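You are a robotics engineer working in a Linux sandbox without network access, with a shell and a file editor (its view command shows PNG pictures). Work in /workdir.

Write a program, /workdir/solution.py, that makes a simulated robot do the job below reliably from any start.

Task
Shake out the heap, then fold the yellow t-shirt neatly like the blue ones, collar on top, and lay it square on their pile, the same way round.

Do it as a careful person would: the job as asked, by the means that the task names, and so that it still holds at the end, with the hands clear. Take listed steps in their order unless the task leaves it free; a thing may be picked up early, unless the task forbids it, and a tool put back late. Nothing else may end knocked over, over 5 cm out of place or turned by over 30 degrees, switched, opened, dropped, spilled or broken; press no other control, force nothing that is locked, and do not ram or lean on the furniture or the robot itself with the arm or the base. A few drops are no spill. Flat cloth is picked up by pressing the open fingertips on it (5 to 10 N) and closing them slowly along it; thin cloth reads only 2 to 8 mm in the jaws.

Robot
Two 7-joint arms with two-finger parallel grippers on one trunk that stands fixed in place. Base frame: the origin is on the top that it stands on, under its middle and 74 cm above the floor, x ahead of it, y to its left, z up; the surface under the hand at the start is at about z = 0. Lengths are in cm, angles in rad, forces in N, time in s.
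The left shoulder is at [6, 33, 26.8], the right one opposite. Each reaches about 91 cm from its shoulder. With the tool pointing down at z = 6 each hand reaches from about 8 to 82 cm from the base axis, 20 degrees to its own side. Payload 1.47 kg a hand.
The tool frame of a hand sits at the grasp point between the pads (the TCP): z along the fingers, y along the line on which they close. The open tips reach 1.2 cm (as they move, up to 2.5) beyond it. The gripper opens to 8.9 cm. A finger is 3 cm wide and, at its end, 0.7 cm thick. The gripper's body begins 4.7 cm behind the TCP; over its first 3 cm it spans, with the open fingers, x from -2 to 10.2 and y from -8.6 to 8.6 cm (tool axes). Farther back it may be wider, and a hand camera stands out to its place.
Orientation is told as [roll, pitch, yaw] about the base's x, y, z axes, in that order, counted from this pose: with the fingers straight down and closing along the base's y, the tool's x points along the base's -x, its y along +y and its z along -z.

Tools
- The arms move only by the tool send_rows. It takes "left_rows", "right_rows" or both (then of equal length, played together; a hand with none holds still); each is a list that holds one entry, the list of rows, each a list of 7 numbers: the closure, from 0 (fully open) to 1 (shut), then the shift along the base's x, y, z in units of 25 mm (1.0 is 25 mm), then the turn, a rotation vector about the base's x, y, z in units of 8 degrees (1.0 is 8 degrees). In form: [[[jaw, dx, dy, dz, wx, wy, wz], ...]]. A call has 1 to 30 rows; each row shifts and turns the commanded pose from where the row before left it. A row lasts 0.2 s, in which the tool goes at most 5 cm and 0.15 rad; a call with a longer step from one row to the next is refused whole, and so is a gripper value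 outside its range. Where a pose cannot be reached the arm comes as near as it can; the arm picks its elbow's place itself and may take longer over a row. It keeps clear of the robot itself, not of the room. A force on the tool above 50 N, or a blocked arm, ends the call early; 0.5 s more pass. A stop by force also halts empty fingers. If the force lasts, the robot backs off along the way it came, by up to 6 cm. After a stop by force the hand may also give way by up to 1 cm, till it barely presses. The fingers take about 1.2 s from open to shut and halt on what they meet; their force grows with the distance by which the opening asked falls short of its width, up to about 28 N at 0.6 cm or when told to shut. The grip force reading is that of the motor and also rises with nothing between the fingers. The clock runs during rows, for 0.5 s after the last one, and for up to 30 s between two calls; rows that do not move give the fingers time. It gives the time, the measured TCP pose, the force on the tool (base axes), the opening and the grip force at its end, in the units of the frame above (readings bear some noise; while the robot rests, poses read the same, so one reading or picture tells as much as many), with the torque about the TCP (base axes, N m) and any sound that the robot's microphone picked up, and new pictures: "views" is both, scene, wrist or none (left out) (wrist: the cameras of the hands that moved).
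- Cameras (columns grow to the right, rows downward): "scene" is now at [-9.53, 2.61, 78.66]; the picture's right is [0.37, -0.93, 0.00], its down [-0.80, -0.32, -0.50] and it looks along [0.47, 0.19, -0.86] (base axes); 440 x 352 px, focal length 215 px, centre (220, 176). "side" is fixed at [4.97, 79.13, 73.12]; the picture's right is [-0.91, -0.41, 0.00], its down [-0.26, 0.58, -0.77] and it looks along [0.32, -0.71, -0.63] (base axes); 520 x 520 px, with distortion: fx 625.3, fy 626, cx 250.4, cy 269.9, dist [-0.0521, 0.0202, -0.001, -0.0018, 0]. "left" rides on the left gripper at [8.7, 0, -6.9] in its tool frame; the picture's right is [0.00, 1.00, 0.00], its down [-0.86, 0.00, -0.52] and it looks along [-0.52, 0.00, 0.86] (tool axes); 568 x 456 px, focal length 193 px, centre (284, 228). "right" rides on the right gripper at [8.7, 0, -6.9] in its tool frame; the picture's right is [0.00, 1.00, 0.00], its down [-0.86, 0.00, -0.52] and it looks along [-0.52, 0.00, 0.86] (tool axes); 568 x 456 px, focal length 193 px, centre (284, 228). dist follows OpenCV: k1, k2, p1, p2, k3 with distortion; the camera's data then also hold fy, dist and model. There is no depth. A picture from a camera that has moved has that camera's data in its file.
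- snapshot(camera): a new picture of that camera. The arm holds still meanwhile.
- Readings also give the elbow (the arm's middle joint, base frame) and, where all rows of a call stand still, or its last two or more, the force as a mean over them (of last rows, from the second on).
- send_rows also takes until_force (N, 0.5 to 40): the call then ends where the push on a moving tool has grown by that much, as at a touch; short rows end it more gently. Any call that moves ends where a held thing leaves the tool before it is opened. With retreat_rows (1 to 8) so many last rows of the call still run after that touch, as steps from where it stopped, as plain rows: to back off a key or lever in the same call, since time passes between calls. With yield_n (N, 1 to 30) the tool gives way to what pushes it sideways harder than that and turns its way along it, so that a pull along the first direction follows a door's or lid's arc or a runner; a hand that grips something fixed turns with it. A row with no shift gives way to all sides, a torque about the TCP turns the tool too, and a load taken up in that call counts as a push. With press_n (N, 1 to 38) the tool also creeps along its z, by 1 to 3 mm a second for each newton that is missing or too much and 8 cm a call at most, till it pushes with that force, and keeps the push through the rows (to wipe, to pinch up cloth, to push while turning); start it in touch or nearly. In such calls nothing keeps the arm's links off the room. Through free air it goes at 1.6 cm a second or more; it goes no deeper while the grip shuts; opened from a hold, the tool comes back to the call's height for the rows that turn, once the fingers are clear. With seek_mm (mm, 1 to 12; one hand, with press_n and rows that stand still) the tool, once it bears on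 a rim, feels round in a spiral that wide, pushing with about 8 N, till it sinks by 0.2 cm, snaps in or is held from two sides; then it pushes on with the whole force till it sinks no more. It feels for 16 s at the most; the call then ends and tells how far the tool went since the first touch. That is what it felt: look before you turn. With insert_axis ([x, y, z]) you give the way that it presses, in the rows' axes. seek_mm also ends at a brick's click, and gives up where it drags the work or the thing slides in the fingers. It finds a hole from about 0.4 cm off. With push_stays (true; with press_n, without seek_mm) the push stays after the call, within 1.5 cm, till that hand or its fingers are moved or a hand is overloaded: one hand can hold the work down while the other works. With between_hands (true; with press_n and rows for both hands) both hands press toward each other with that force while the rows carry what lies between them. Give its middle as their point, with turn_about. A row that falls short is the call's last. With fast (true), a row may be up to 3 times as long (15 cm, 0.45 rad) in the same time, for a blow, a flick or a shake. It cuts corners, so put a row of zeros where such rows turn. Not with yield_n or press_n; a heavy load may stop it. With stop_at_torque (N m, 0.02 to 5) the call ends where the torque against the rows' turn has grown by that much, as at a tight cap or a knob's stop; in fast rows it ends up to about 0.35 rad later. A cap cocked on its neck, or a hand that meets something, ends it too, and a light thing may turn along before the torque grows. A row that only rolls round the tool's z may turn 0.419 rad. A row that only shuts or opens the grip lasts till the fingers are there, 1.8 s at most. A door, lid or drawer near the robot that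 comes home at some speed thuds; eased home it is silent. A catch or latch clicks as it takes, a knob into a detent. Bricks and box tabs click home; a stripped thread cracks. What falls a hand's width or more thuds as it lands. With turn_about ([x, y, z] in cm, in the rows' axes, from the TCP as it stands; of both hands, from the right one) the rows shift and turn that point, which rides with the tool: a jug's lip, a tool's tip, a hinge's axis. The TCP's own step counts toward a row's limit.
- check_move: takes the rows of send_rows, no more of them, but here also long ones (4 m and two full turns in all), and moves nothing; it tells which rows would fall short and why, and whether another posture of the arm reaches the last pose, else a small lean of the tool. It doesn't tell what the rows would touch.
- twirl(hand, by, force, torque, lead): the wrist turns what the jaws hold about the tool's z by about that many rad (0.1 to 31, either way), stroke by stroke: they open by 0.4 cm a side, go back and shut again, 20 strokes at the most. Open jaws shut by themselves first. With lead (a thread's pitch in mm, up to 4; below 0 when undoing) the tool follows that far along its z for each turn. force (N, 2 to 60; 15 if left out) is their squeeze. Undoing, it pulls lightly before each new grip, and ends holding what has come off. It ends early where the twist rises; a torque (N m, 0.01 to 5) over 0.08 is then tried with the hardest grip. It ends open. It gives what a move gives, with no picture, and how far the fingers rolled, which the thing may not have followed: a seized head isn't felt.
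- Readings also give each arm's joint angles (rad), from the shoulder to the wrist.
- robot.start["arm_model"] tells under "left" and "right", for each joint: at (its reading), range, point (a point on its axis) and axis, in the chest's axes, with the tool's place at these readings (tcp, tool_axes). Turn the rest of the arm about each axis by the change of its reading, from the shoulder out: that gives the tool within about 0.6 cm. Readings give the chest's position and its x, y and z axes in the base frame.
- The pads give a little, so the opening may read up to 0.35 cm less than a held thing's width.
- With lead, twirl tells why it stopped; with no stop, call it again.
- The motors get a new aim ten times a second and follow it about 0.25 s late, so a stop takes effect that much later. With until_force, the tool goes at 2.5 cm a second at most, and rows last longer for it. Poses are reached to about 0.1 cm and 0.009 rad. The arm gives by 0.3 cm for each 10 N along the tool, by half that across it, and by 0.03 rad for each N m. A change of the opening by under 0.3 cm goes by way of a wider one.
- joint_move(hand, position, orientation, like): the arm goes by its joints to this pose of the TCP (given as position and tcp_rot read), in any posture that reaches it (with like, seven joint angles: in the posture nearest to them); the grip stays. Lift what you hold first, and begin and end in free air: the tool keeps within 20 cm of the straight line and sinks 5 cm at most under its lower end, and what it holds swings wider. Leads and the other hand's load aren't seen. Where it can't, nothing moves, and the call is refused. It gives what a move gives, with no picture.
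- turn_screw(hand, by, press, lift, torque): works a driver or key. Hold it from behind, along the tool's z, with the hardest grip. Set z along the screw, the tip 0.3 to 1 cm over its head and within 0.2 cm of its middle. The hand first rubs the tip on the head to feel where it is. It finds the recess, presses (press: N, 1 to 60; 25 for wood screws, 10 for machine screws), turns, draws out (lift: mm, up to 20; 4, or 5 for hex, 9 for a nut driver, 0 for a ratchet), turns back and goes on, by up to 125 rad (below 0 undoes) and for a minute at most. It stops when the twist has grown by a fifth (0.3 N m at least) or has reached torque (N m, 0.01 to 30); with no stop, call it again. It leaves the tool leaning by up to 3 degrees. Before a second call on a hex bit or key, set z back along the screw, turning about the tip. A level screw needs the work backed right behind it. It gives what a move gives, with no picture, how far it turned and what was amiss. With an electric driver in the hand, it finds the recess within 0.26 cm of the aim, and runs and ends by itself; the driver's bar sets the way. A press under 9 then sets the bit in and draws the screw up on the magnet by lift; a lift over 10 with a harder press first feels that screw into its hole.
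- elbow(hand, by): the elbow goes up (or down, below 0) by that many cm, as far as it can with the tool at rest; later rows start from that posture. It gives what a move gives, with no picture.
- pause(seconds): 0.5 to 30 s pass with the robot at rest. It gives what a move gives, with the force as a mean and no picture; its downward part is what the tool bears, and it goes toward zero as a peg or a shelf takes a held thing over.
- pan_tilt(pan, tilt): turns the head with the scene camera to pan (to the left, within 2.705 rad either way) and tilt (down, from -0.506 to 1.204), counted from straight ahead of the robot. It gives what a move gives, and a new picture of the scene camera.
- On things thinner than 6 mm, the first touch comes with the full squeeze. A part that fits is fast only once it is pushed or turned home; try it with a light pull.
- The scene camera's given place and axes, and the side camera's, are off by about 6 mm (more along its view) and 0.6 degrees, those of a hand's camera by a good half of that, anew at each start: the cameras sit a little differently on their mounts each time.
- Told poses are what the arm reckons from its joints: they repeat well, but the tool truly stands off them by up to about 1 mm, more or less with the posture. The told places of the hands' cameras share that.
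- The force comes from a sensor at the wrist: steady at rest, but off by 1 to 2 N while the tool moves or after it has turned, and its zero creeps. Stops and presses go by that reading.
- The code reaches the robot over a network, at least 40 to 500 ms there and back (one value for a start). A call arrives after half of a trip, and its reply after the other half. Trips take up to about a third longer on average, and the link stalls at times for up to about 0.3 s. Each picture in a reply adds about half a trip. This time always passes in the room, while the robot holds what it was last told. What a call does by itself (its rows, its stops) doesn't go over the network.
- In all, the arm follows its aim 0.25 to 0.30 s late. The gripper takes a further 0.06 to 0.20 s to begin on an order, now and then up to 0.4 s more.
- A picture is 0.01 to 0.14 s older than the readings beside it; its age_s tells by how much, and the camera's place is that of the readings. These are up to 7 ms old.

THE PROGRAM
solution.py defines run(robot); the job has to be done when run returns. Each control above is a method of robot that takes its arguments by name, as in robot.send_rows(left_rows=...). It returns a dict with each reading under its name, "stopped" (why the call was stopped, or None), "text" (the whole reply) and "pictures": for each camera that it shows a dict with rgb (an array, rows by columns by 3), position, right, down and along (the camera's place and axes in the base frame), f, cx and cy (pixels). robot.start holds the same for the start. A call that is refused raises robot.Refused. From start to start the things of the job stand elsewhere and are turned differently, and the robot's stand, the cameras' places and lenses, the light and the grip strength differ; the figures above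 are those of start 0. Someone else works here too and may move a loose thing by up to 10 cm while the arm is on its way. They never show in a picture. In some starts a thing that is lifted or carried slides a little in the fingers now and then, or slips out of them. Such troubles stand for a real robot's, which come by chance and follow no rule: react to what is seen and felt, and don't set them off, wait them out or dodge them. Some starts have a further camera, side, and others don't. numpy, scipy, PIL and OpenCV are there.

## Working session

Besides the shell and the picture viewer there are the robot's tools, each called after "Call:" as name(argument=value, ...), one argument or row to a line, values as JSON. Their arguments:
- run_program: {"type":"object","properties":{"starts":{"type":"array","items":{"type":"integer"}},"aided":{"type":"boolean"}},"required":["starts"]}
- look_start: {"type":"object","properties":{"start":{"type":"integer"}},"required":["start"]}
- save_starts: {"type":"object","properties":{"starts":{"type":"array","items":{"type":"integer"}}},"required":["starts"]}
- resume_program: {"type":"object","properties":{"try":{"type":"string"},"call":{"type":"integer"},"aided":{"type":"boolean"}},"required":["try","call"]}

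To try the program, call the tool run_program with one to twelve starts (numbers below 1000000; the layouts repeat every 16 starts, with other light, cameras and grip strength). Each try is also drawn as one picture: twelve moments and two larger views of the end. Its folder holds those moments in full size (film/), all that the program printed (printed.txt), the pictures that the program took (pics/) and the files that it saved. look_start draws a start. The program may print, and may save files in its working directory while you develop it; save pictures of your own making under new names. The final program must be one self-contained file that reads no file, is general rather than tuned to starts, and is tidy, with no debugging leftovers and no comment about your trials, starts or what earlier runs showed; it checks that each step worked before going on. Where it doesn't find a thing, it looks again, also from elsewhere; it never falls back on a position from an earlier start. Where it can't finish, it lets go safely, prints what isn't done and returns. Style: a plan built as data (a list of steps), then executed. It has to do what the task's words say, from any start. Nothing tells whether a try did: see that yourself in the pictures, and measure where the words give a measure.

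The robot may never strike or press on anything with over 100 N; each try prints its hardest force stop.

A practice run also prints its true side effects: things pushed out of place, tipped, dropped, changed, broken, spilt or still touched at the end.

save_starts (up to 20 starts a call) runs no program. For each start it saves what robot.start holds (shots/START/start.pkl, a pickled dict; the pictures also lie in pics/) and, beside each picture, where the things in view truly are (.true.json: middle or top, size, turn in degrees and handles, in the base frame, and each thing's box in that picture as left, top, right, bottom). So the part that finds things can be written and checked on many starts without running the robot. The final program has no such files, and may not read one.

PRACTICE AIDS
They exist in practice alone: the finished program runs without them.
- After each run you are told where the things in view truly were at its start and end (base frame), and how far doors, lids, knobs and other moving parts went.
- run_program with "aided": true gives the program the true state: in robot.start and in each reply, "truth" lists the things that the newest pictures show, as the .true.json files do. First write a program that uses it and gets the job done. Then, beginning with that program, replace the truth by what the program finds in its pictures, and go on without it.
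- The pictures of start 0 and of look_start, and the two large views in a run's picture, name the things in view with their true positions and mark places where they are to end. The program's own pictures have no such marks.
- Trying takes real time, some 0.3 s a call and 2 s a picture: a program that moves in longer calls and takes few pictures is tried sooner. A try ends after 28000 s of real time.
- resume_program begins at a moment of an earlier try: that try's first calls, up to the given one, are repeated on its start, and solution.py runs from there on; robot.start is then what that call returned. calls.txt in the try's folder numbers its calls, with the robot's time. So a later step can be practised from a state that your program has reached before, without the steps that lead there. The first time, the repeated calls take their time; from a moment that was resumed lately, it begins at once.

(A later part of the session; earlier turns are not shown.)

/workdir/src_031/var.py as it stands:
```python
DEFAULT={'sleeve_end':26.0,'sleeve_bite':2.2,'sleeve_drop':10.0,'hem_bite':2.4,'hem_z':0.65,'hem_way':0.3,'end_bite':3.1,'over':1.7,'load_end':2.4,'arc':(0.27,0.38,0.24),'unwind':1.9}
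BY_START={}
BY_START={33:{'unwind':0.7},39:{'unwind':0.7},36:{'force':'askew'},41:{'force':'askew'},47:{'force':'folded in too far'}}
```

```bash
cd /workdir; cat src/pics.py src/table.py
```

```text
# ---------------------------------------------------------------- pictures

CELL = 0.25
X_TOP, Y_LEFT, MAP_SHAPE = 85.0, 130.0, (420, 760)
BOARD_TOP, PILE_TOP, FOLDED_HEIGHT = 0.9, 4.8, 2.0
NECKLINE = [(0.043, 0.0), (0.04, 0.04), (0.033, 0.08), (0.018, 0.12), (0.0, 0.153), (0.018, 0.18), (0.038, 0.21),
            (0.062, 0.26), (0.08, 0.3), (0.1, 0.35), (0.12, 0.4)]


def cells_to_xy(cells):
    """(column, row) of the table map to base x, y."""
    cells = np.asarray(cells, float)
    return np.stack([X_TOP - CELL * cells[..., 1], Y_LEFT - CELL * cells[..., 0]], -1)


MAP_XY = cells_to_xy(np.stack(np.meshgrid(np.arange(MAP_SHAPE[1]), np.arange(MAP_SHAPE[0])), -1))
MAP_X, MAP_Y = MAP_XY[..., 0], MAP_XY[..., 1]


def read(layer, xy):
    """The values of a map at base points."""
    xy = np.asarray(xy, float)
    rows = np.clip(np.rint((X_TOP - xy[..., 0]) / CELL), 0, MAP_SHAPE[0] - 1).astype(int)
    columns = np.clip(np.rint((Y_LEFT - xy[..., 1]) / CELL), 0, MAP_SHAPE[1] - 1).astype(int)
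    return layer[rows, columns]


def distance_to(mask):
    return cv2.distanceTransform((~mask).astype(np.uint8), cv2.DIST_L2, 5) * CELL


def area(mask):
    return float(mask.sum()) * CELL ** 2


def within(xy, radius):
    return np.hypot(MAP_X - xy[0], MAP_Y - xy[1]) < radius


def morph(mask, operation, radius):
    size = 2 * int(round(radius / CELL)) + 1
    disc = cv2.getStructuringElement(cv2.MORPH_ELLIPSE, (size, size))
    return cv2.morphologyEx(mask.astype(np.uint8), operation, disc) > 0


def patches(mask, least_area):
    """The connected patches of a mask that are at least so large, the largest first."""
    count, labels, stats, _ = cv2.connectedComponentsWithStats(mask.astype(np.uint8))
    areas = stats[:, cv2.CC_STAT_AREA] * CELL ** 2
    return [labels == i for i in sorted(range(1, count), key=lambda i: -areas[i]) if areas[i] >= least_area]


def largest(mask, least_area):
    """The largest patch of a mask with its holes filled, as a Shape, or None."""
    found = patches(morph(morph(mask, cv2.MORPH_CLOSE, 0.5), cv2.MORPH_OPEN, 0.25), least_area)
    return Shape(ndimage.binary_fill_holes(found[0])) if found else None


class Box:
    """A rectangle on the table, whose length runs along its axis."""

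    def __init__(self, centre, angle, length, width):
        self.centre, self.angle, self.length, self.width = np.asarray(centre, float), angle, length, width
        self.axis = direction(angle)

    @classmethod
    def around(cls, points, about):
        """The smallest rectangle round some points, with its axis nearest to a heading."""
        centre, _, degrees = cv2.minAreaRect(np.asarray(points, np.float32))
        angle = about + wrap(4 * (math.radians(degrees) - about)) / 4
        along, aside = cls(centre, angle, 0, 0).local(points)
        return cls(centre, angle, np.ptp(along), np.ptp(aside))

    def place(self, along, aside=0.0):
        return self.centre + np.multiply.outer(along, self.axis) + np.multiply.outer(aside, across(self.axis))

    def local(self, xy):
        away = np.asarray(xy) - self.centre
        return away @ self.axis, away @ across(self.axis)

    def mask(self, margin=0.0):
        along, aside = self.local(MAP_XY)
        return (abs(along) < self.length / 2 + margin) & (abs(aside) < self.width / 2 + margin)

    def seen_from(self, frame):
        """This box in the coordinates of another."""
        return Box(frame.local(self.centre), self.angle - frame.angle, self.length, self.width)

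    def carried_by(self, frame):
        """The reverse of seen_from."""
        return Box(frame.place(*self.centre), self.angle + frame.angle, self.length, self.width)


class Shape:
    """A patch on the table map."""

    def __init__(self, mask):
        self.mask = mask
        self.points = MAP_XY[mask]
        self.area = area(mask)
        self.centre = self.points.mean(0)
        contours, _ = cv2.findContours(mask.astype(np.uint8), cv2.RETR_EXTERNAL, cv2.CHAIN_APPROX_NONE)
        self.outline = cells_to_xy(max(contours, key=len)[:, 0])

    def extreme(self, way):
        return self.outline[np.argmax(self.outline @ way)]

    def outward(self, tip, radius=5.0):
        near = self.points[np.linalg.norm(self.points - tip, axis=1) < radius]
        return unit(tip - near.mean(0))

    def edge(self, frame, along=None, aside=None, side=1, band=1.2):
        """In a frame: how far out the outline lies to one side at a station, or toward one end at a distance aside."""
        u, w = frame.local(self.outline)
        fixed, where, free = (u, along, w) if aside is None else (w, aside, u)
        near = abs(fixed - where) < max(band, abs(fixed - where).min() + CELL)
        return float((side * free[near]).max())

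    def follow(self, frame, later):
        """Where a frame that is fixed to this shape has gone in a later sight of it, whose outline is partly the same."""
        off = distance_to(later.mask & ~morph(later.mask, cv2.MORPH_ERODE, CELL))
        offsets = np.stack(frame.local(self.outline[::6]), -1)
        for span, tolerance in ((12.0, 1.6), (1.5, 0.8), (0.4, 0.6)):
            dx, dy, turn = grid(*[np.linspace(-span, span, 17)] * 2, np.linspace(-span, span, 13) / 35)
            centres, angles = frame.centre + np.stack([dx, dy], -1), frame.angle + turn
            misses = np.minimum(read(off, places(centres, angles, offsets)) / tolerance, 1.0).mean(1)
            best = np.argmin(misses + 0.004 * np.hypot(dx, dy) + 0.1 * abs(turn))
            frame = Box(centres[best], angles[best], frame.length, frame.width)
        return frame

    def collar(self, size):
        """Where the outline fits a collar between two sloping shoulders: a Box whose axis points into the shirt, and
        the misfit in cm. `size` is the width of the shirt's body."""
        outside = distance_to(self.mask) - distance_to(~self.mask)
        half = size * np.array(NECKLINE)
        offsets = np.concatenate([half, half[1:] * [1, -1]])
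        points = self.outline[::2]
        chords = np.roll(points, 10, axis=0) - np.roll(points, -10, axis=0)
        index, turn = grid(np.arange(len(points)), np.linspace(-0.2, 0.2, 9))
        angles = np.arctan2(-chords[index, 0], chords[index, 1]) + turn
        centres = points[index] - half[0, 0] * direction(angles).T
        gaps = read(outside, places(centres, angles, offsets))
        weights = np.where(abs(offsets[:, 1]) < 0.22 * size, 1.0, 0.3)
        misfits = abs(gaps - np.median(gaps, axis=1, keepdims=True)) @ weights / weights.sum()
        best = np.argmin(misfits)
        return Box(centres[best], angles[best], 0.0, size), misfits[best]

    def looseness(self):
        """How far each point of the outline sticks out from the bulk."""
        bulk = morph(self.mask, cv2.MORPH_OPEN, 4.5)
        return read(distance_to(bulk if bulk.any() else within(self.centre, 1.0)), self.outline)


class View:
    """A picture laid onto a level plane as a map of the table, with its colours measured against the wood's."""

    def __init__(self, picture, z=0.5, on_hand=True):
        self.picture, self.on_hand = picture, on_hand
        away = np.dstack([MAP_XY, np.full(MAP_SHAPE, z)]) - np.asarray(picture["position"])
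        depth = np.maximum(away @ np.asarray(picture["along"]), 1e-3)
        right, down = away @ np.asarray(picture["right"]) / depth, away @ np.asarray(picture["down"]) / depth
        u = (picture["cx"] + picture["f"] * right - 0.5).astype(np.float32)
        v = (picture["cy"] + picture["f"] * down - 0.5).astype(np.float32)
        rgb = np.asarray(picture["rgb"], np.float32)
        self.seen = (u >= 0) & (u <= rgb.shape[1] - 1) & (v >= 0) & (v <= rgb.shape[0] - 1)
        if on_hand:
            self.seen &= (down < 0.14) | ((abs(right) < 0.34) & (down < 0.6))
        self.rgb = cv2.remap(rgb, u, v, cv2.INTER_LINEAR, borderMode=cv2.BORDER_REPLICATE)
        r, g, b = np.moveaxis(np.log(cv2.GaussianBlur(self.rgb, (0, 0), 0.8) + 8), 2, 0)
        self.table = self.seen & (MAP_X > 5) & (MAP_X < 65)
        self.yellow, self.blue, self.red, self.light = (
            layer - (np.median(layer[self.table]) if self.table.any() else 0.0)
            for layer in ((g - b) - 0.7 * (r - g), b - r, r - g, g))

    def at_height(self, z):
        return View(self.picture, z, self.on_hand)

    def shirt(self):
        """The yellow shirt with the print on it, or None. Glare pales the cloth, so it is judged by its surroundings."""
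        clipped = np.clip((self.rgb[..., 0] - 235) / 15, 0, 1) * (self.yellow > 0.02) * (self.blue < 0.3)
        yellow = self.seen * (self.yellow + 0.5 * clipped * np.maximum(-self.red, 0.0))
        peak = cv2.dilate(cv2.GaussianBlur(yellow, (0, 0), 2.0), np.ones((13, 13)))
        cloth = largest((peak > 0.13) & (yellow > np.minimum(0.45 * peak, 0.2)), 40.0)
        return cloth and largest(cloth.mask | self.print_on(cloth), 0.0)

    def print_on(self, shirt):
        """What is in sight of the white print on the shirt's front."""
        inside = morph(morph(shirt.mask, cv2.MORPH_CLOSE, 4.0), cv2.MORPH_ERODE, 0.5)
        return inside & (self.blue > 0.15) & (self.light > np.median(self.light[shirt.mask]))

    def creases(self, shirt, region):
        """The area of the shadows that creases cast in a region of the shirt."""
        cloth = morph(shirt.mask, cv2.MORPH_ERODE, 0.5) & (distance_to(self.print_on(shirt)) > 1.0)
        broad, fine = (cv2.GaussianBlur(self.light * cloth, (0, 0), blur)
                       / np.maximum(cv2.GaussianBlur(np.float32(cloth), (0, 0), blur), 1e-3) for blur in (8.0, 1.6))
        return area((broad - fine > 0.035) & region & cloth & morph(shirt.mask, cv2.MORPH_ERODE, 1.0))

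    def blue_level(self):
        """How blue the bluest broad patch is."""
        return float(cv2.blur(np.where(self.seen, self.blue, 0.0), (33, 33)).max())

    def blue_shirts(self):
        """The blue cloth, told from the greyer board under it."""
        level = self.blue_level()
        if level < 0.5:
            return None
        return largest(morph(self.seen & (self.blue > 0.84 * level), cv2.MORPH_OPEN, 0.5), 250.0)

    def shows_whole(self, shape):
        return read(distance_to(~self.seen), shape.outline).min() > 1.0

    def far_edge(self):
        """Where the table ends ahead, or None if that is not in view."""
        step = cv2.Sobel(self.light - self.blue, cv2.CV_32F, 0, 1, ksize=5)
        usable = morph(self.seen, cv2.MORPH_ERODE, 0.75) & (MAP_X > 50)
        scores = [np.median(row[ok]) if ok.sum() > 120 else 0.0 for row, ok in zip(step, usable)]
        return float(MAP_X[np.argmax(scores), 0]) if max(scores) > 8.0 else None

    def clutter(self):
        """Whatever is neither bare wood nor the yellow shirt."""
        def odd(layer):
            around = cv2.medianBlur(np.clip(128 + 100 * layer, 0, 255).astype(np.uint8), 21)
            return layer - (around - 128.0) / 100
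        things = (odd(self.blue) > 0.1) | (odd(self.red) > 0.08) | (self.blue > 0.32)
        shirt = self.shirt()
        if shirt:
            things &= distance_to(shirt.mask) > 2.5
        return np.any([np.zeros(MAP_SHAPE, bool), *patches(things & self.seen & (MAP_X > 17), 2.0)], axis=0)


def find_pile(view, about):
    """The board and the top blue shirt as Boxes whose axes point to the collar end; None if they are not in view."""
    top = view.at_height(PILE_TOP)
    shirts = top.blue_shirts()
    if shirts is None or not top.shows_whole(shirts):
        return None
    box = Box.around(shirts.outline, about)
    creases = morph(shirts.mask, cv2.MORPH_ERODE, 1.5) * np.clip(cv2.GaussianBlur(top.light, (0, 0), 4) - top.light - 0.02, 0, None)
    angle = max(box.angle + np.arange(4) * math.pi / 2,
                key=lambda a: creases[Box(box.centre + 6.0 * direction(a), a, 7.0, 12.0).mask()].sum())
    return find_board(view, shirts, PILE_TOP, angle), Box.around(shirts.outline, angle)


def find_board(view, load, load_height, about):
    """The Box of the board under a load: what shows of it beside the load, and the load's own footprint."""
    low = view.at_height(BOARD_TOP)
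    eye = np.asarray(view.picture["position"])
    shrink = (eye[2] - load_height) / (eye[2] - BOARD_TOP)
    hidden = read(load.mask, eye[:2] + (MAP_XY - eye[:2]) * shrink)
    bare = low.seen & (low.blue > 0.28) & ~morph(hidden, cv2.MORPH_DILATE, 0.25) & (distance_to(load.mask) < 5.0)
    bare &= ~within(SHOULDER["left"], COLUMN_RADIUS)
    beside = morph(hidden | load.mask, cv2.MORPH_DILATE, 0.75)
    parts = [MAP_XY[patch] for patch in patches(morph(bare, cv2.MORPH_OPEN, 0.25), 1.0) if (patch & beside).any()]
    return Box.around(np.concatenate([load.outline, *parts]), about)


# ---------------------------------------------------------------- room on the table

FOOT_RADIUS, MAST_RADIUS, EASY_REACH = 6.5, 5.5, 81.0
GRIP_SPREAD, END_BITE = 8.0, 3.0
FINGER_HALF, GYRATION, MOST_BEND = 1.5, 15.0, 0.019


def places(centres, angles, offsets):
    """For each frame (centre, angle), where some (along, aside) offsets lie: frames x offsets x 2."""
    turned = np.exp(1j * np.asarray(angles))[..., None] * (np.asarray(offsets, float) @ [1, 1j])
    return np.asarray(centres)[..., None, :] + np.stack([turned.real, turned.imag], -1)


def rim(length, width, count=5):
    """Points all round a rectangle, in its own coordinates."""
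    run = np.linspace(-0.5, 0.5, count)
    return [(length * a, width * b) for edge in (-0.5, 0.5) for s in run for a, b in ((edge, s), (s, edge))]


def grid(*ranges):
    return [values.ravel() for values in np.meshgrid(*ranges)]


def from_shoulder(hand, xy):
    return np.linalg.norm(xy - SHOULDER[hand], axis=-1)


def crowding(margins):
    """A cost that grows steeply as any margin, in cm, nears zero."""
    return np.exp(-np.clip(margins, -20.0, None) / 1.2).sum(0)


def grip_margins(grips):
    """How much room the left and the right hand have for a pair of grips near the arms' columns."""
    left, right = grips[..., 0, :], grips[..., 1, :]
    return [from_shoulder("left", left) - 16.5, from_shoulder("right", right) - 16.5,
            from_shoulder("left", right) - 13.5, from_shoulder("right", left) - 13.5]


class Table:
    """The free room on the table, and where the work fits into it."""

    def __init__(self, wall, clutter, board, folded):
        self.wall, self.clutter, self.home, self.folded = wall, clutter, board, folded
        self.fixed = clutter | within((0, 0), MAST_RADIUS)
        for hand in HANDS:
            self.fixed |= within(SHOULDER[hand], FOOT_RADIUS)
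        self.room = distance_to(self.fixed)
        self.length, self.body, self.span = 2.0 * folded.length, 1.65 * folded.width, 1.9 * folded.width
        beside = clutter & (MAP_X < wall - 3) & (MAP_Y < board.centre[1] - self.span)
        self.right_rim = float(MAP_Y[beside].max(initial=-24.0))
        self.lane = min(self.right_rim + 30.0, (self.right_rim + MAP_Y[board.mask()].min()) / 2)
        self.site = self.choose_site()

    def choose_site(self):
        """Where the shirt is spread, as a Box from collar to hem: in reach, and so that the pile can come up to it."""
        x, y, angles = grid(self.wall - np.arange(3, 14, 0.5), np.arange(-15, 45, 1.0), np.radians(np.arange(-24, 7, 2)))
        hems, length = np.stack([x, y], -1), self.length

        def at_(*offsets):
            return places(hems, angles, offsets)

        sleeves = [(along - length, side * self.span / 2) for along in (7, 12, 17, 22) for side in (1, -1)]
        sides = [(-along, side * self.body / 2) for along in np.arange(0, length - 20, 4) for side in (1, -1)]
        top = [(0.3 * abs(aside) - length - 1.5, aside) for aside in np.linspace(-15, 15, 7)]
        room = distance_to(self.fixed | self.home.mask())
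        fold = at_((-length / 2, 0))[:, 0]
        lane = np.sum((fold - SHOULDER["left"]) * direction(angles).T, -1) - FOOT_RADIUS - self.home.length
        margins = [read(room, at_(*sleeves, *sides, *top)).min(1) - 2.5, lane - 2.0,
                   self.wall - 2.5 - at_((0, self.body / 2), (0, -self.body / 2))[..., 0].max(1),
                   EASY_REACH - from_shoulder("right", at_((-END_BITE, -GRIP_SPREAD))[:, 0]),
                   *grip_margins(at_((END_BITE - length, GRIP_SPREAD), (END_BITE - length, -GRIP_SPREAD))),
                   *self.station_margins(at_((-length / 2 - self.home.length / 2 - 2.0, 0))[:, 0], angles)]
        best = np.argmin(crowding(margins) + 0.3 * angles ** 2 + 0.001 * abs(y - 5))
        return Box(hems[best] - length / 2 * direction(angles[best]), angles[best], length, self.body)

    def station_margins(self, centres, angles):
        """The margins of the board at a station: its own, the pushing fingers' and those of the hands that load it."""
        board, near = self.home, END_BITE - self.folded.length / 2
        fingers = [(along, -board.width / 2 - 2 * FINGER_HALF - 1.0) for along in (-5, 0, 5)]
        return [read(self.room, places(centres, angles, rim(board.length, board.width))).min(-1) - 1.0,
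                read(self.room, places(centres, angles, fingers)).min(-1),
                *grip_margins(places(centres, angles, [(near, GRIP_SPREAD), (near, -GRIP_SPREAD)]))]

    def choose_station(self, packet):
        """Where the board waits for the folded shirt: at its folded edge, on the robot's side."""
        gaps, asides, turns = grid(np.arange(2.0, 5, 0.5), np.arange(-7, 7.1, 0.5), np.arange(-0.2, 0.21, 0.04))
        gaps = gaps + abs(turns) * self.home.width / 2
        centres, angles = packet.place(-(packet.length + self.home.length) / 2 - gaps, asides), packet.angle + turns
        costs = crowding(self.station_margins(centres, angles)) + 0.02 * (gaps - 2.5) ** 2 + 0.02 * asides ** 2 + 20 * turns ** 2
        best = np.argmin(costs)
        return Box(centres[best], angles[best], self.home.length, self.home.width)


class Pushes:
    """Plans how two fingertips push the board. A push is a steady glide (ahead + i * leftward, in the board's axes)
    with a steady turn; places are complex numbers here."""

    def __init__(self, table, in_the_way):
        self.board = table.home
        x, y = table.home.centre
        beyond = (MAP_X > table.wall) | (MAP_X < min(x - self.board.length, -3.0)) | (MAP_Y > y + self.board.length + 4)
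        self.room = distance_to(table.fixed | in_the_way | beyond)

    @staticmethod
    def bend(turn):
        return np.exp(0.5j * turn) * np.sinc(turn / (2 * math.pi))

    def moved(self, place, angle, glide, turn, share=1.0):
        return place + np.exp(1j * angle) * glide * share * self.bend(turn * share), angle + turn * share

    def contact(self, glide, turn):
        """For pushes: the way pushed, in the board's axes; where the fingers' middle must be; whether it will hold."""
        way = np.exp(0.5j * math.pi * np.rint(np.angle(glide) / (math.pi / 2)))
        half = np.where(abs(way.real) > 0.5, self.board.length, self.board.width) / 2
        ahead, aside = np.maximum((glide / way).real, 1e-6), (glide / way).imag
        offset = -(half * aside + GYRATION ** 2 * turn) / ahead
        holds = (abs(offset) < 5.0) & (abs(aside) < 0.3 * ahead) & (abs(turn) < MOST_BEND * ahead)
        return way, way * (1j * offset - half - FINGER_HALF), holds

    def costs(self, place, angle, glide, turn):
        """The cost of each push; nothing for a push that does not move."""
        way, hand, holds = self.contact(glide, turn)
        centres, angles = self.moved(*(v[:, None] for v in (place, angle, glide, turn)), np.linspace(0, 1, 17))

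        def points(offsets):
            spots = centres[..., None] + np.exp(1j * angles)[..., None] * offsets[:, None, :]
            return np.stack([spots.real, spots.imag], -1)

        edge = np.array(rim(self.board.length, self.board.width, 7)) @ [1, 1j]
        fingers = hand[:, None] + way[:, None] * (np.array([-1j, 1j]) * JAW_SPAN / 2 - FINGER_HALF - 1.0)
        reach = from_shoulder("left", points(hand[:, None])[:, :, 0])
        margins = [read(self.room, points(edge[None]))[:, 1:].min((1, 2)), read(self.room, points(fingers)).min((1, 2)),
                   reach.min(1) - 17.5, EASY_REACH - 6 - reach.max(1)]
        costs = 1.0 + 0.01 * abs(glide) + 2.0 * turn ** 2 + 0.03 * abs((hand / way).imag) + 5 * crowding(1.5 * np.array(margins))
        return np.where(abs(glide) < 1e-6, 0.0, np.where(holds, costs, np.inf))

    def first(self, board, goal):
        """The first (glide, turn) of the best way to a goal in three pushes at most, or None."""
        quarters, lengths, skews, bends = grid(np.arange(4), [3, 6, 10, 14, 19, 25, 33, 42, 52], [-0.22, 0, 0.22], [-0.018, -0.009, 0, 0.009, 0.018])
        glides, turns = np.append(1j ** quarters * lengths * (1 + 1j * skews), 0), np.append(lengths * bends, 0)
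        start, end = ((np.full(len(turns), box.centre @ [1, 1j]), np.full(len(turns), box.angle)) for box in (board, goal))
        after, before = self.moved(*start, glides, turns), self.moved(*end, glides, turns, -1.0)
        opening, closing = self.costs(*start, glides, turns), self.costs(*before, glides, turns)
        i, j = grid(np.flatnonzero(opening < 30), np.flatnonzero(closing < 30))
        turn = wrap(before[1][j] - after[1][i])
        glide = (before[0][j] - after[0][i]) * np.exp(-1j * after[1][i]) / self.bend(turn)
        usable = np.flatnonzero(self.contact(glide, turn)[2] & (abs(glide) > 1.0))
        i, j, glide, turn = i[usable], j[usable], glide[usable], turn[usable]
        totals = opening[i] + self.costs(after[0][i], after[1][i], glide, turn) + closing[j]
        if totals.min(initial=np.inf) > 30:
            return None
        best = np.argmin(totals)
        trace("push plan", totals[best].round(2), np.round([glides[i[best]], glide[best], glides[j[best]]], 1), np.round([turns[i[best]], turn[best], turns[j[best]]], 2))
        return (glides[i[best]], turns[i[best]]) if opening[i[best]] else (glide[best], turn[best])
```

```bash
cd /workdir; cat src/dev.py src/tail.py src/var.py tools/dev.sh tools/build.sh /tmp/seq.sh; cat tools/dry.py | head -120
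```

```text
import time as _time, pickle as _pickle, os as _os
_T0=_time.time(); _LOG=open('log.txt','w'); _N=[0]; _TRUTH=[None]; _K=[0]
def trace(*a):
    print(*a,file=_LOG); _LOG.flush()
def fmt(b): return f'<{b.centre[0]:.1f} {b.centre[1]:.1f} {math.degrees(b.angle):.1f}deg {b.length:.1f}x{b.width:.1f}>'
_f=lambda v:' '.join(f'{x:.1f}' for x in v)
LIMIT=5400
def trace_reply(r):
    _N[0]+=1
    if _time.time()-_T0>LIMIT: raise TimeoutError('dev limit')
    trace(f"  #{_N[0]} r{_time.time()-_T0:.0f} t{r['time_s']}",r['stopped'] or '',*[f"{h[0].upper()}[{_f(r[h+'_position'])}] F[{_f(r[h+'_contact_force'])}] o{r[h+'_opening']} j {r[h+'_joint angles'][0]:.1f} {r[h+'_joint angles'][1]:.1f} {r[h+'_joint angles'][6]:.1f} ez{r[h+'_elbow'][2]:.0f}" for h in('left','right')])
def trace_truth(r):
    _N[0]+=1; _TRUTH[0]=r.get('truth')
    for t in r.get('truth') or []:
        if t['name']=='yellow t-shirt': trace('       T',*['['+_f(c)+']' for c in t['own_corners']],'n['+_f(t['neck'])+']',t['lies_open'],t['top_z'])
        if t['name'] in('pile board','folded blue t-shirt'): trace('       B',t['name'][:4],_f(t['centre']),t['yaw']+90)
def xy_to_cells(xy):
    xy=np.asarray(xy,float); return np.stack([(Y_LEFT-xy[...,1])/CELL,(X_TOP-xy[...,0])/CELL],-1)
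def corners(b): return [b.place(i*b.length/2,j*b.width/2) for i,j in((1,1),(1,-1),(-1,-1),(-1,1))]
def keep(tag,view,marks=(),shape=None,lines=(),extra=None):
    _K[0]+=1
    im=np.clip(view.rgb[...,::-1],0,255).astype(np.uint8); im[~view.seen]//=3
    if extra is not None: im[extra]=(255,0,255)
    im=cv2.resize(im,None,fx=2,fy=2,interpolation=cv2.INTER_CUBIC)
    px=lambda p:np.rint(xy_to_cells(np.asarray(p)[...,:2])*2+0.5).astype(np.int32)
    if shape is not None: im[tuple(px(shape.outline[::3])[:,::-1].T)]=(255,0,255)
    for l in lines: cv2.polylines(im,[px(l)],True,(255,255,0),1)
    for m in marks: cv2.drawMarker(im,tuple(map(int,px(m))),(0,0,255),0,11,2)
    if shape is not None:
        a=px(shape.centre); w,h=(160,160) if tag in('pile','load','packet') else (250,240)
        im=np.pad(im,((300,300),(300,300),(0,0)))[a[1]+300-h:a[1]+300+h,a[0]+300-w:a[0]+300+w]
    cv2.imwrite(f'v{_K[0]:03d}_{tag}.jpg',im)
    _pickle.dump((view.picture,_TRUTH[0]),open(f'v{_K[0]:03d}_{tag}.pkl','wb'))
def remarks(r): return ' | '.join(l for l in r['text'].split('\n') if ': [' not in l and not l.startswith(('left_','right_','time','chest')))[:260]
def profile(job):
    f=job.frame
    return ' | '.join(' '.join(f'{job.shirt.edge(f,along=(s-0.5)*f.length,side=sd,band=0.4):.1f}' for s in np.arange(0.1,0.96,0.105)) for sd in(1,-1))
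def _plain(x):
    if isinstance(x,Box): return ('Box',[float(v) for v in x.centre],float(x.angle),float(x.length),float(x.width))
    if isinstance(x,Bar): return ('Bar',[float(v) for v in x.middle],float(x.angle),float(x.width))
    if isinstance(x,np.ndarray): return ('arr',x.tolist())
    return x
def _unplain(x):
    if isinstance(x,tuple) and x[0]=='Box': return Box(*x[1:])
    if isinstance(x,tuple) and x[0]=='Bar': b=Bar.__new__(Bar); b.middle,b.angle,b.width=np.array(x[1]),x[2],x[3]; return b
    if isinstance(x,tuple) and x[0]=='arr': return np.array(x[1])
    return x
def checkpoint(job,index,name):
    if name==V.get('stop'): raise TimeoutError('dev stop')
    trace(f'STEP {name} @{_N[0]} r{_time.time()-_T0:.0f}')
    if job.table is None: return
    if name=='pick up the heap' and V.get('first') is not None: job.end_to_take=direction(V.pop('first')); job.by_corner=False
    t=job.table
    s={'name':name,'job':{k:_plain(v) for k,v in vars(job).items() if k not in('robot','arms','table','view','shirt','framed')},'centre':job.shirt.centre.tolist() if job.shirt else [40,15],
       'table':(t.wall,np.packbits(t.clutter).tobytes(),_plain(t.home),_plain(t.folded)),'V':V.get('id'),'at':job.arms.reply['left_position']+job.arms.reply['right_position']}
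    _pickle.dump(s,open(f'state{_N[0]:03d}.pkl','wb'))
STATES=None
V={}
VARIANTS=[{}]
BY_START={}
KNOWN={}
def resume(job,index):
    r=job.robot.start; V.update(DEFAULT)
    vid=int(round(sum(r['right_position'][:2])*100+r['pictures'].get('right',{'f':0})['f']*100))
    vid=KNOWN.get(vid,vid)
    if STATES and r.get('time_s',0)>0 or STATES and 'time_s' not in r:
        import zlib,base64
        states=_pickle.loads(zlib.decompress(base64.b64decode(STATES)))
        here=np.array(list(r['left_position'])+list(r['right_position']))
        s=min(states,key=lambda s:np.abs(np.array(s['at'])-here).sum())
        for k,v in s['job'].items(): setattr(job,k,_unplain(v))
        w,c,h,f=s['table']; job.arms.wall=w; job.arms.adopt('left',job.arms.pose['left'].jaw)
        job.table=Table(w,np.unpackbits(np.frombuffer(c,np.uint8)).reshape(MAP_SHAPE)>0,_unplain(h),_unplain(f))
        job.shirt=Shape(within(s['centre'],5)); _N[0]=s['call']; vid=s.get('variant',0)
        if job.frame is not None and s['name'].startswith('fold'): job.framed=job.see_shirt(job.frame.centre)
        index=[p.name for p in PLAN].index(s.get('step') or s['name'])
    V.update(DEFAULT); V.update(BY_START.get(vid) or VARIANTS[vid%len(VARIANTS)]); V['id']=vid; trace('VARIANT',V,_time.strftime('%H:%M:%S'))
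    return index
_run=run
_worst=Job.worst
def _forced(job,check,flaws,leniency):
    r=_worst(job,check,flaws,leniency)
    if V.get('force') and any(V['force'] in k for k in flaws):
        V['force']=None; trace('FORCED'); return 'forced'
    return r
Job.worst=_forced
def run(robot):
    try: _run(robot)
    except Exception as e:
        import traceback; trace('FAIL',repr(e),traceback.format_exc()[-500:])
DEFAULT={}
BY_START={48:{'first':0.0},50:{'first':1.3},52:{'first':2.6},54:{'first':3.9},57:{'first':5.1}}
#!/bin/bash
cd /workdir; tools/build.sh src/head.py src/arms.py src/pics.py src/table.py src/job.py src/fold.py src/plan.py src/dev.py src/known.py src/var.py "$@" src/tail.py
#!/bin/bash
cd /workdir; cat "$@" > solution.py; python3 -m py_compile solution.py && date
#!/bin/bash
grep -E '^(STEP|SETBACK|collar|hem |FORCED|FAIL|taut)' /workdir/runs/$1_start$2/log.txt | awk '/^STEP/{sub(/^STEP /,""); n=split($0,w," "); printf "%s_%s %s; ", w[1], w[n-2], w[n-1]; next}/^taut/{printf "taut %.0f; ", $2; next}/^SETBACK/{printf "\n >> %s\n", substr($0,9,90); next}{printf "[%s] ", substr($0,1,60)}'; echo
"""Dry run on layout 7 with saved pictures chosen by the calling step."""
import sys,os,pickle,inspect,time
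sys.path.insert(0,'/workdir/tools'); sys.path.insert(0,'/workdir')
from fake import Fake
os.makedirs('/tmp/fake',exist_ok=True); os.chdir('/tmp/fake'); os.system('rm -f *.pkl *.jpg')
import solution as S, numpy as np
def P(f):
    p=dict(pickle.load(open('/workdir/runs/'+f+'.pkl','rb'))[0])
    if f.startswith('018') or f.endswith('v05_hem'):
        c=np.array([44.0,2.0,0]); m=np.array([-1,-1,1])
        p['position']=c+m*(np.array(p['position'])-c)
        for k in('right','down','along'): p[k]=m*np.array(p[k])
    return p
seq={'survey':['021_start7/v01_heap','021_start7/v04_near'],'pick_up':['021_start7/v01_heap'],'see_lowest':['008_start7/v02_line'],
 'lay_corner_to_corner':['008_start7/v03_diag'],'lay_by_sleeves':['008_start7/v03_diag'],'lay_by_hem':['008_start7/v04_flat'],'check_flat':['026_start7/v009_flat'],
 'fold_right_side':['026_start7/v009_flat','026_start7/v011_side'],'fold_left_side':['026_start7/v011_side','026_start7/v012_side','026_start7/v013_side'],'fold_across':['026_start7/v014_strip'],'check_packet':['026_start7/v015_packet'],'make_room':['026_start7/v020_load'],
 'load_pile':['026_start7/v015_packet'],'see_load':['026_start7/v020_load'],'see_pile':['021_start7/v03_pile']}
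last=[None]
def picture(job,hand):
    names=[f.function for f in inspect.stack()]
    if 'still_there' in names: return S.View(last[0])
    for n in names:
        if n in seq:
            f=seq[n][0] if len(seq[n])==1 else seq[n].pop(0)
            last[0]=P(f); return S.View(last[0])
    raise Exception(names)
S.Job.picture=picture
S.hem_corners=lambda j:j.lays>1 and {h:j.shirt.extreme(S.direction(S.SIDE[h]*0.7)) for h in S.HANDS}
S.View.shows_whole=lambda v,s:True
S.Job.shows_front=lambda j:False
_w=S.Job.worst; once=[1]
def worst(j,c,f,l):
    _w(j,c,f,l)
    if 'the shirt lies askew' in f and once: return once.pop() and 'test'
S.Job.worst=worst
S.View.far_edge=lambda v:74.7
def see_board(job,c,a): job.board=S.Box(c,a,job.board.length,job.board.width); job.top_shirt=S.Box(c,a,23.3,20.3)
S.see_board=see_board
f=Fake(7,[]); f.start['time_s']=0.0
for h in('left','right'): pass
_sr=f.send_rows
def send_rows(**k):
    r=_sr(**k)
    for h in('left','right'): r[h+'_contact_force']=[0,0,10.0 if r[h+'_position'][2]<2.6 else 0.0]
    return r
f.send_rows=send_rows
t=time.time(); S.run(f); print('cpu',time.time()-t)
os.system("grep -v '  #\\|   T ' log.txt | cut -c1-250| head -${N:-150}; grep '  #' log.txt | tail -1 | cut -c1-40")
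```

View /workdir/view/a.png

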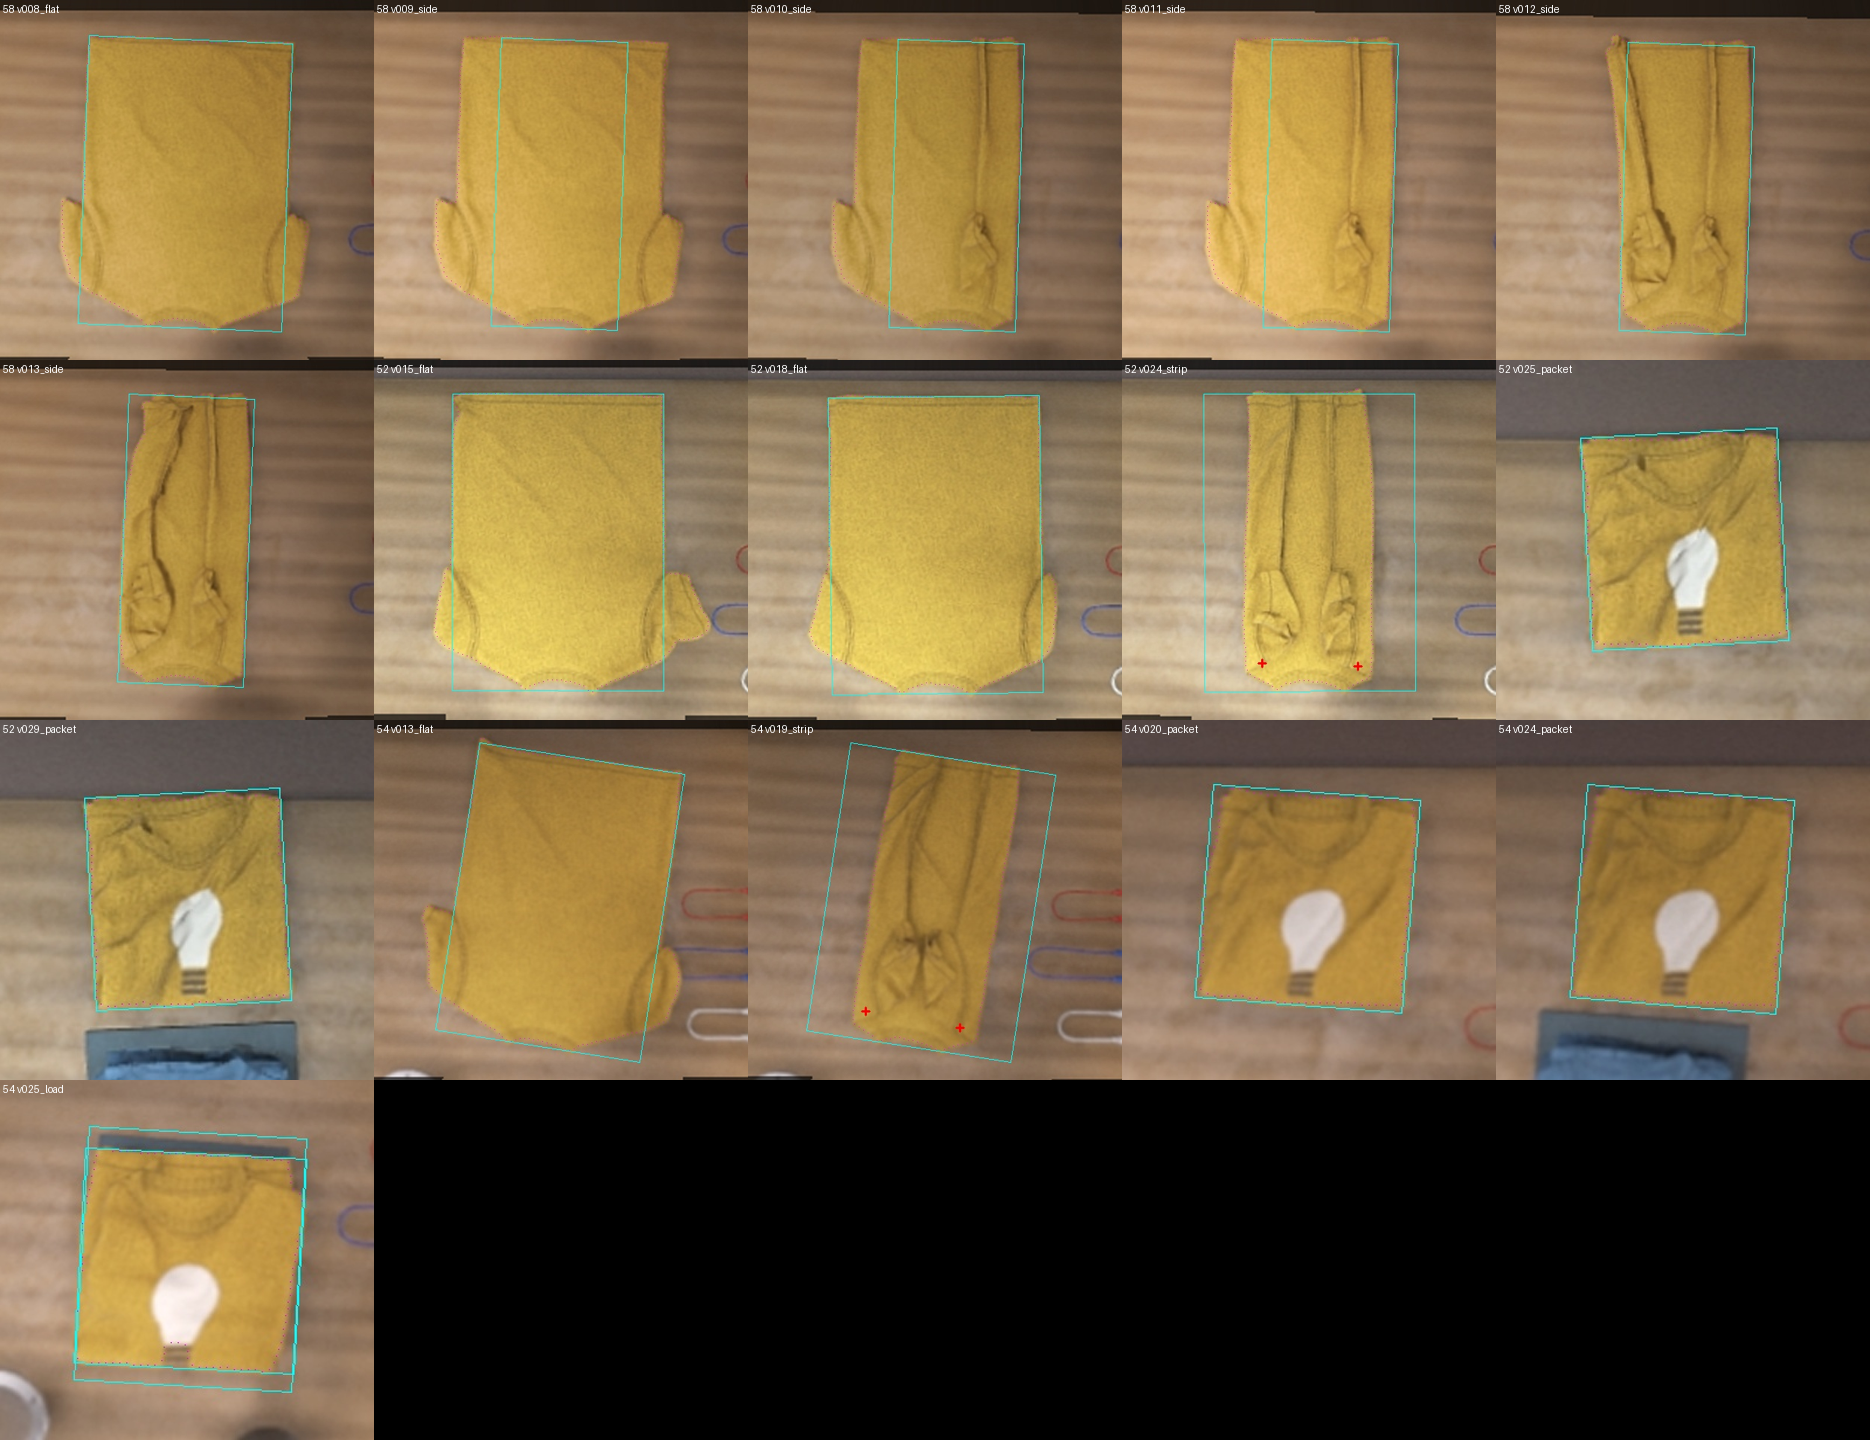

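```bash
cd /workdir; /tmp/seq.sh 039 48; grep -c . runs/039_start48/log.txt; cat /tmp/chain.py
```

```text
look_table @0; have_way @10; pick_heap @10; 
 >> pick up the heap the shirt is no longer where it was seen
pick_heap @18; shake_out @26; trail_table @28; pick_heap @32; shake_out @43; trail_table @45; take_corner @46; lay_corner @54; taut 52; [hem 35.9 0.77 881 -0.45] lay_sleeves @63; [collar <44.0 54.4 -129.5deg 0.0x35.6> 0.57 875.8125] 
 >> lay it out by the sleeves the collar does not lie free
have_way @67; pick_heap @67; shake_out @75; trail_table @77; pick_heap @81; shake_out @92; trail_table @94; take_corner @95; lay_corner @103; taut 46; [hem 19.0 0.52 996 -0.52] lay_sleeves @112; [collar <43.0 15.2 120.8deg 0.0x35.6> 0.37 990.5] taut 44; lay_hem @126; [hem 30.2 0.87 1381 0.11] taut 29; see_flat @142; 
 >> see that it lies flat the shirt lies with its front up
have_way @147; pick_heap @147; shake_out @155; trail_table @157; pick_heap @161; shake_out @169; trail_table @171; take_corner @172; lay_corner @183; taut 42; [hem 39.5 0.86 971 -0.16] lay_sleeves @192; [collar <28.2 48.4 -4.3deg 0.0x35.6> 0.6 972.5625] 
 >> lay it out by the sleeves the collar does not lie free
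have_way @196; pick_heap @196; shake_out @204; trail_table @206; pick_heap @210; shake_out @220; trail_table @222; pick_heap @226; shake_out @234; trail_table @236; take_corner @237; lay_corner @245; taut 47; [hem 32.9 0.89 1380 -0.11] lay_hem @254; [hem 32.9 0.89 1380 -0.1] taut 32; see_flat @268; 
 >> see that it lies flat the shirt lies with its front up
have_way @273; pick_heap @273; shake_out @281; trail_table @283; pick_heap @287; shake_out @295; trail_table @297; take_corner @298; lay_corner @306; taut 50; [hem 36.3 0.77 879 0.03] lay_sleeves @315; [collar <50.8 31.9 175.4deg 0.0x35.6> 0.46 877.125] 
 >> lay it out by the sleeves the collar does not lie free
have_way @319; pick_heap @319; shake_out @327; trail_table @329; pick_heap @333; shake_out @343; trail_table @345; take_corner @346; lay_corner @354; taut 50; [hem 37.8 0.75 1079 -0.2] lay_sleeves @364; [collar <47.2 56.8 -118.3deg 0.0x35.6> 0.58 1078.8125] 
 >> lay it out by the sleeves the collar does not lie free
have_way @368; pick_heap @368; shake_out @376; trail_table @378; pick_heap @382; shake_out @391; trail_table @393; take_corner @394; lay_corner @405; taut 49; [hem 30.2 0.7 938 -0.34] lay_sleeves @414; [collar <45.5 53.2 -129.5deg 0.0x35.6> 0.54 941.25] 
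 >> lay it out by the sleeves the collar does not lie free
have_way @418; pick_heap @418; shake_out @426; trail_table @428; pick_heap @432; shake_out @443; trail_table @445; take_corner @446; lay_corner @457; taut 41; [hem 32.3 0.69 766 0.22] lay_sleeves @466; [collar <43.2 16.4 117.7deg 0.0x35.6> 0.6 765.4375] 
 >> lay it out by the sleeves the collar does not lie free
have_way @470; pick_heap @470; shake_out @478; trail_table @480; take_corner @481; lay_corner @489; taut 53; [hem 32.3 0.89 1447 -0.13] lay_hem @498; [hem 32.0 0.89 1446 -0.13] 
 >> lay it flat by the hem the left arm fell short
have_way @506; pick_heap @506; shake_out @515; trail_table @517; pick_heap @521; [FAIL TimeoutError('dev limit') ^^^^^^^^^^^^^] 
757
import glob,re,sys
from PIL import Image,ImageDraw
run,s,pat=sys.argv[1:4]; lo=int(sys.argv[4]) if len(sys.argv)>4 else 0
tiles=[]
fs=sorted(glob.glob(f'/workdir/runs/{run}_start{s}/v*.jpg'))
fs=[f for f in fs if re.search(f'_({pat})',f) and int(f.split('/v')[-1][:3])>=lo]
for f in fs:
    im=Image.open(f).resize((270,260)); d=ImageDraw.Draw(im)
    d.text((3,3),f.split('/')[-1][:-4],fill='white'); tiles.append(im)
C=7;R=(len(tiles)+C-1)//C
sheet=Image.new('RGB',(270*C,260*R))
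for i,im in enumerate(tiles): sheet.paste(im,((i%C)*270,(i//C)*260))
sheet.save('/workdir/view/a.png'); print(len(tiles))
```

```bash
cd /workdir; python3 /tmp/chain.py 039 48 'heap|line|diag|open|flat'
```

```text
44
```

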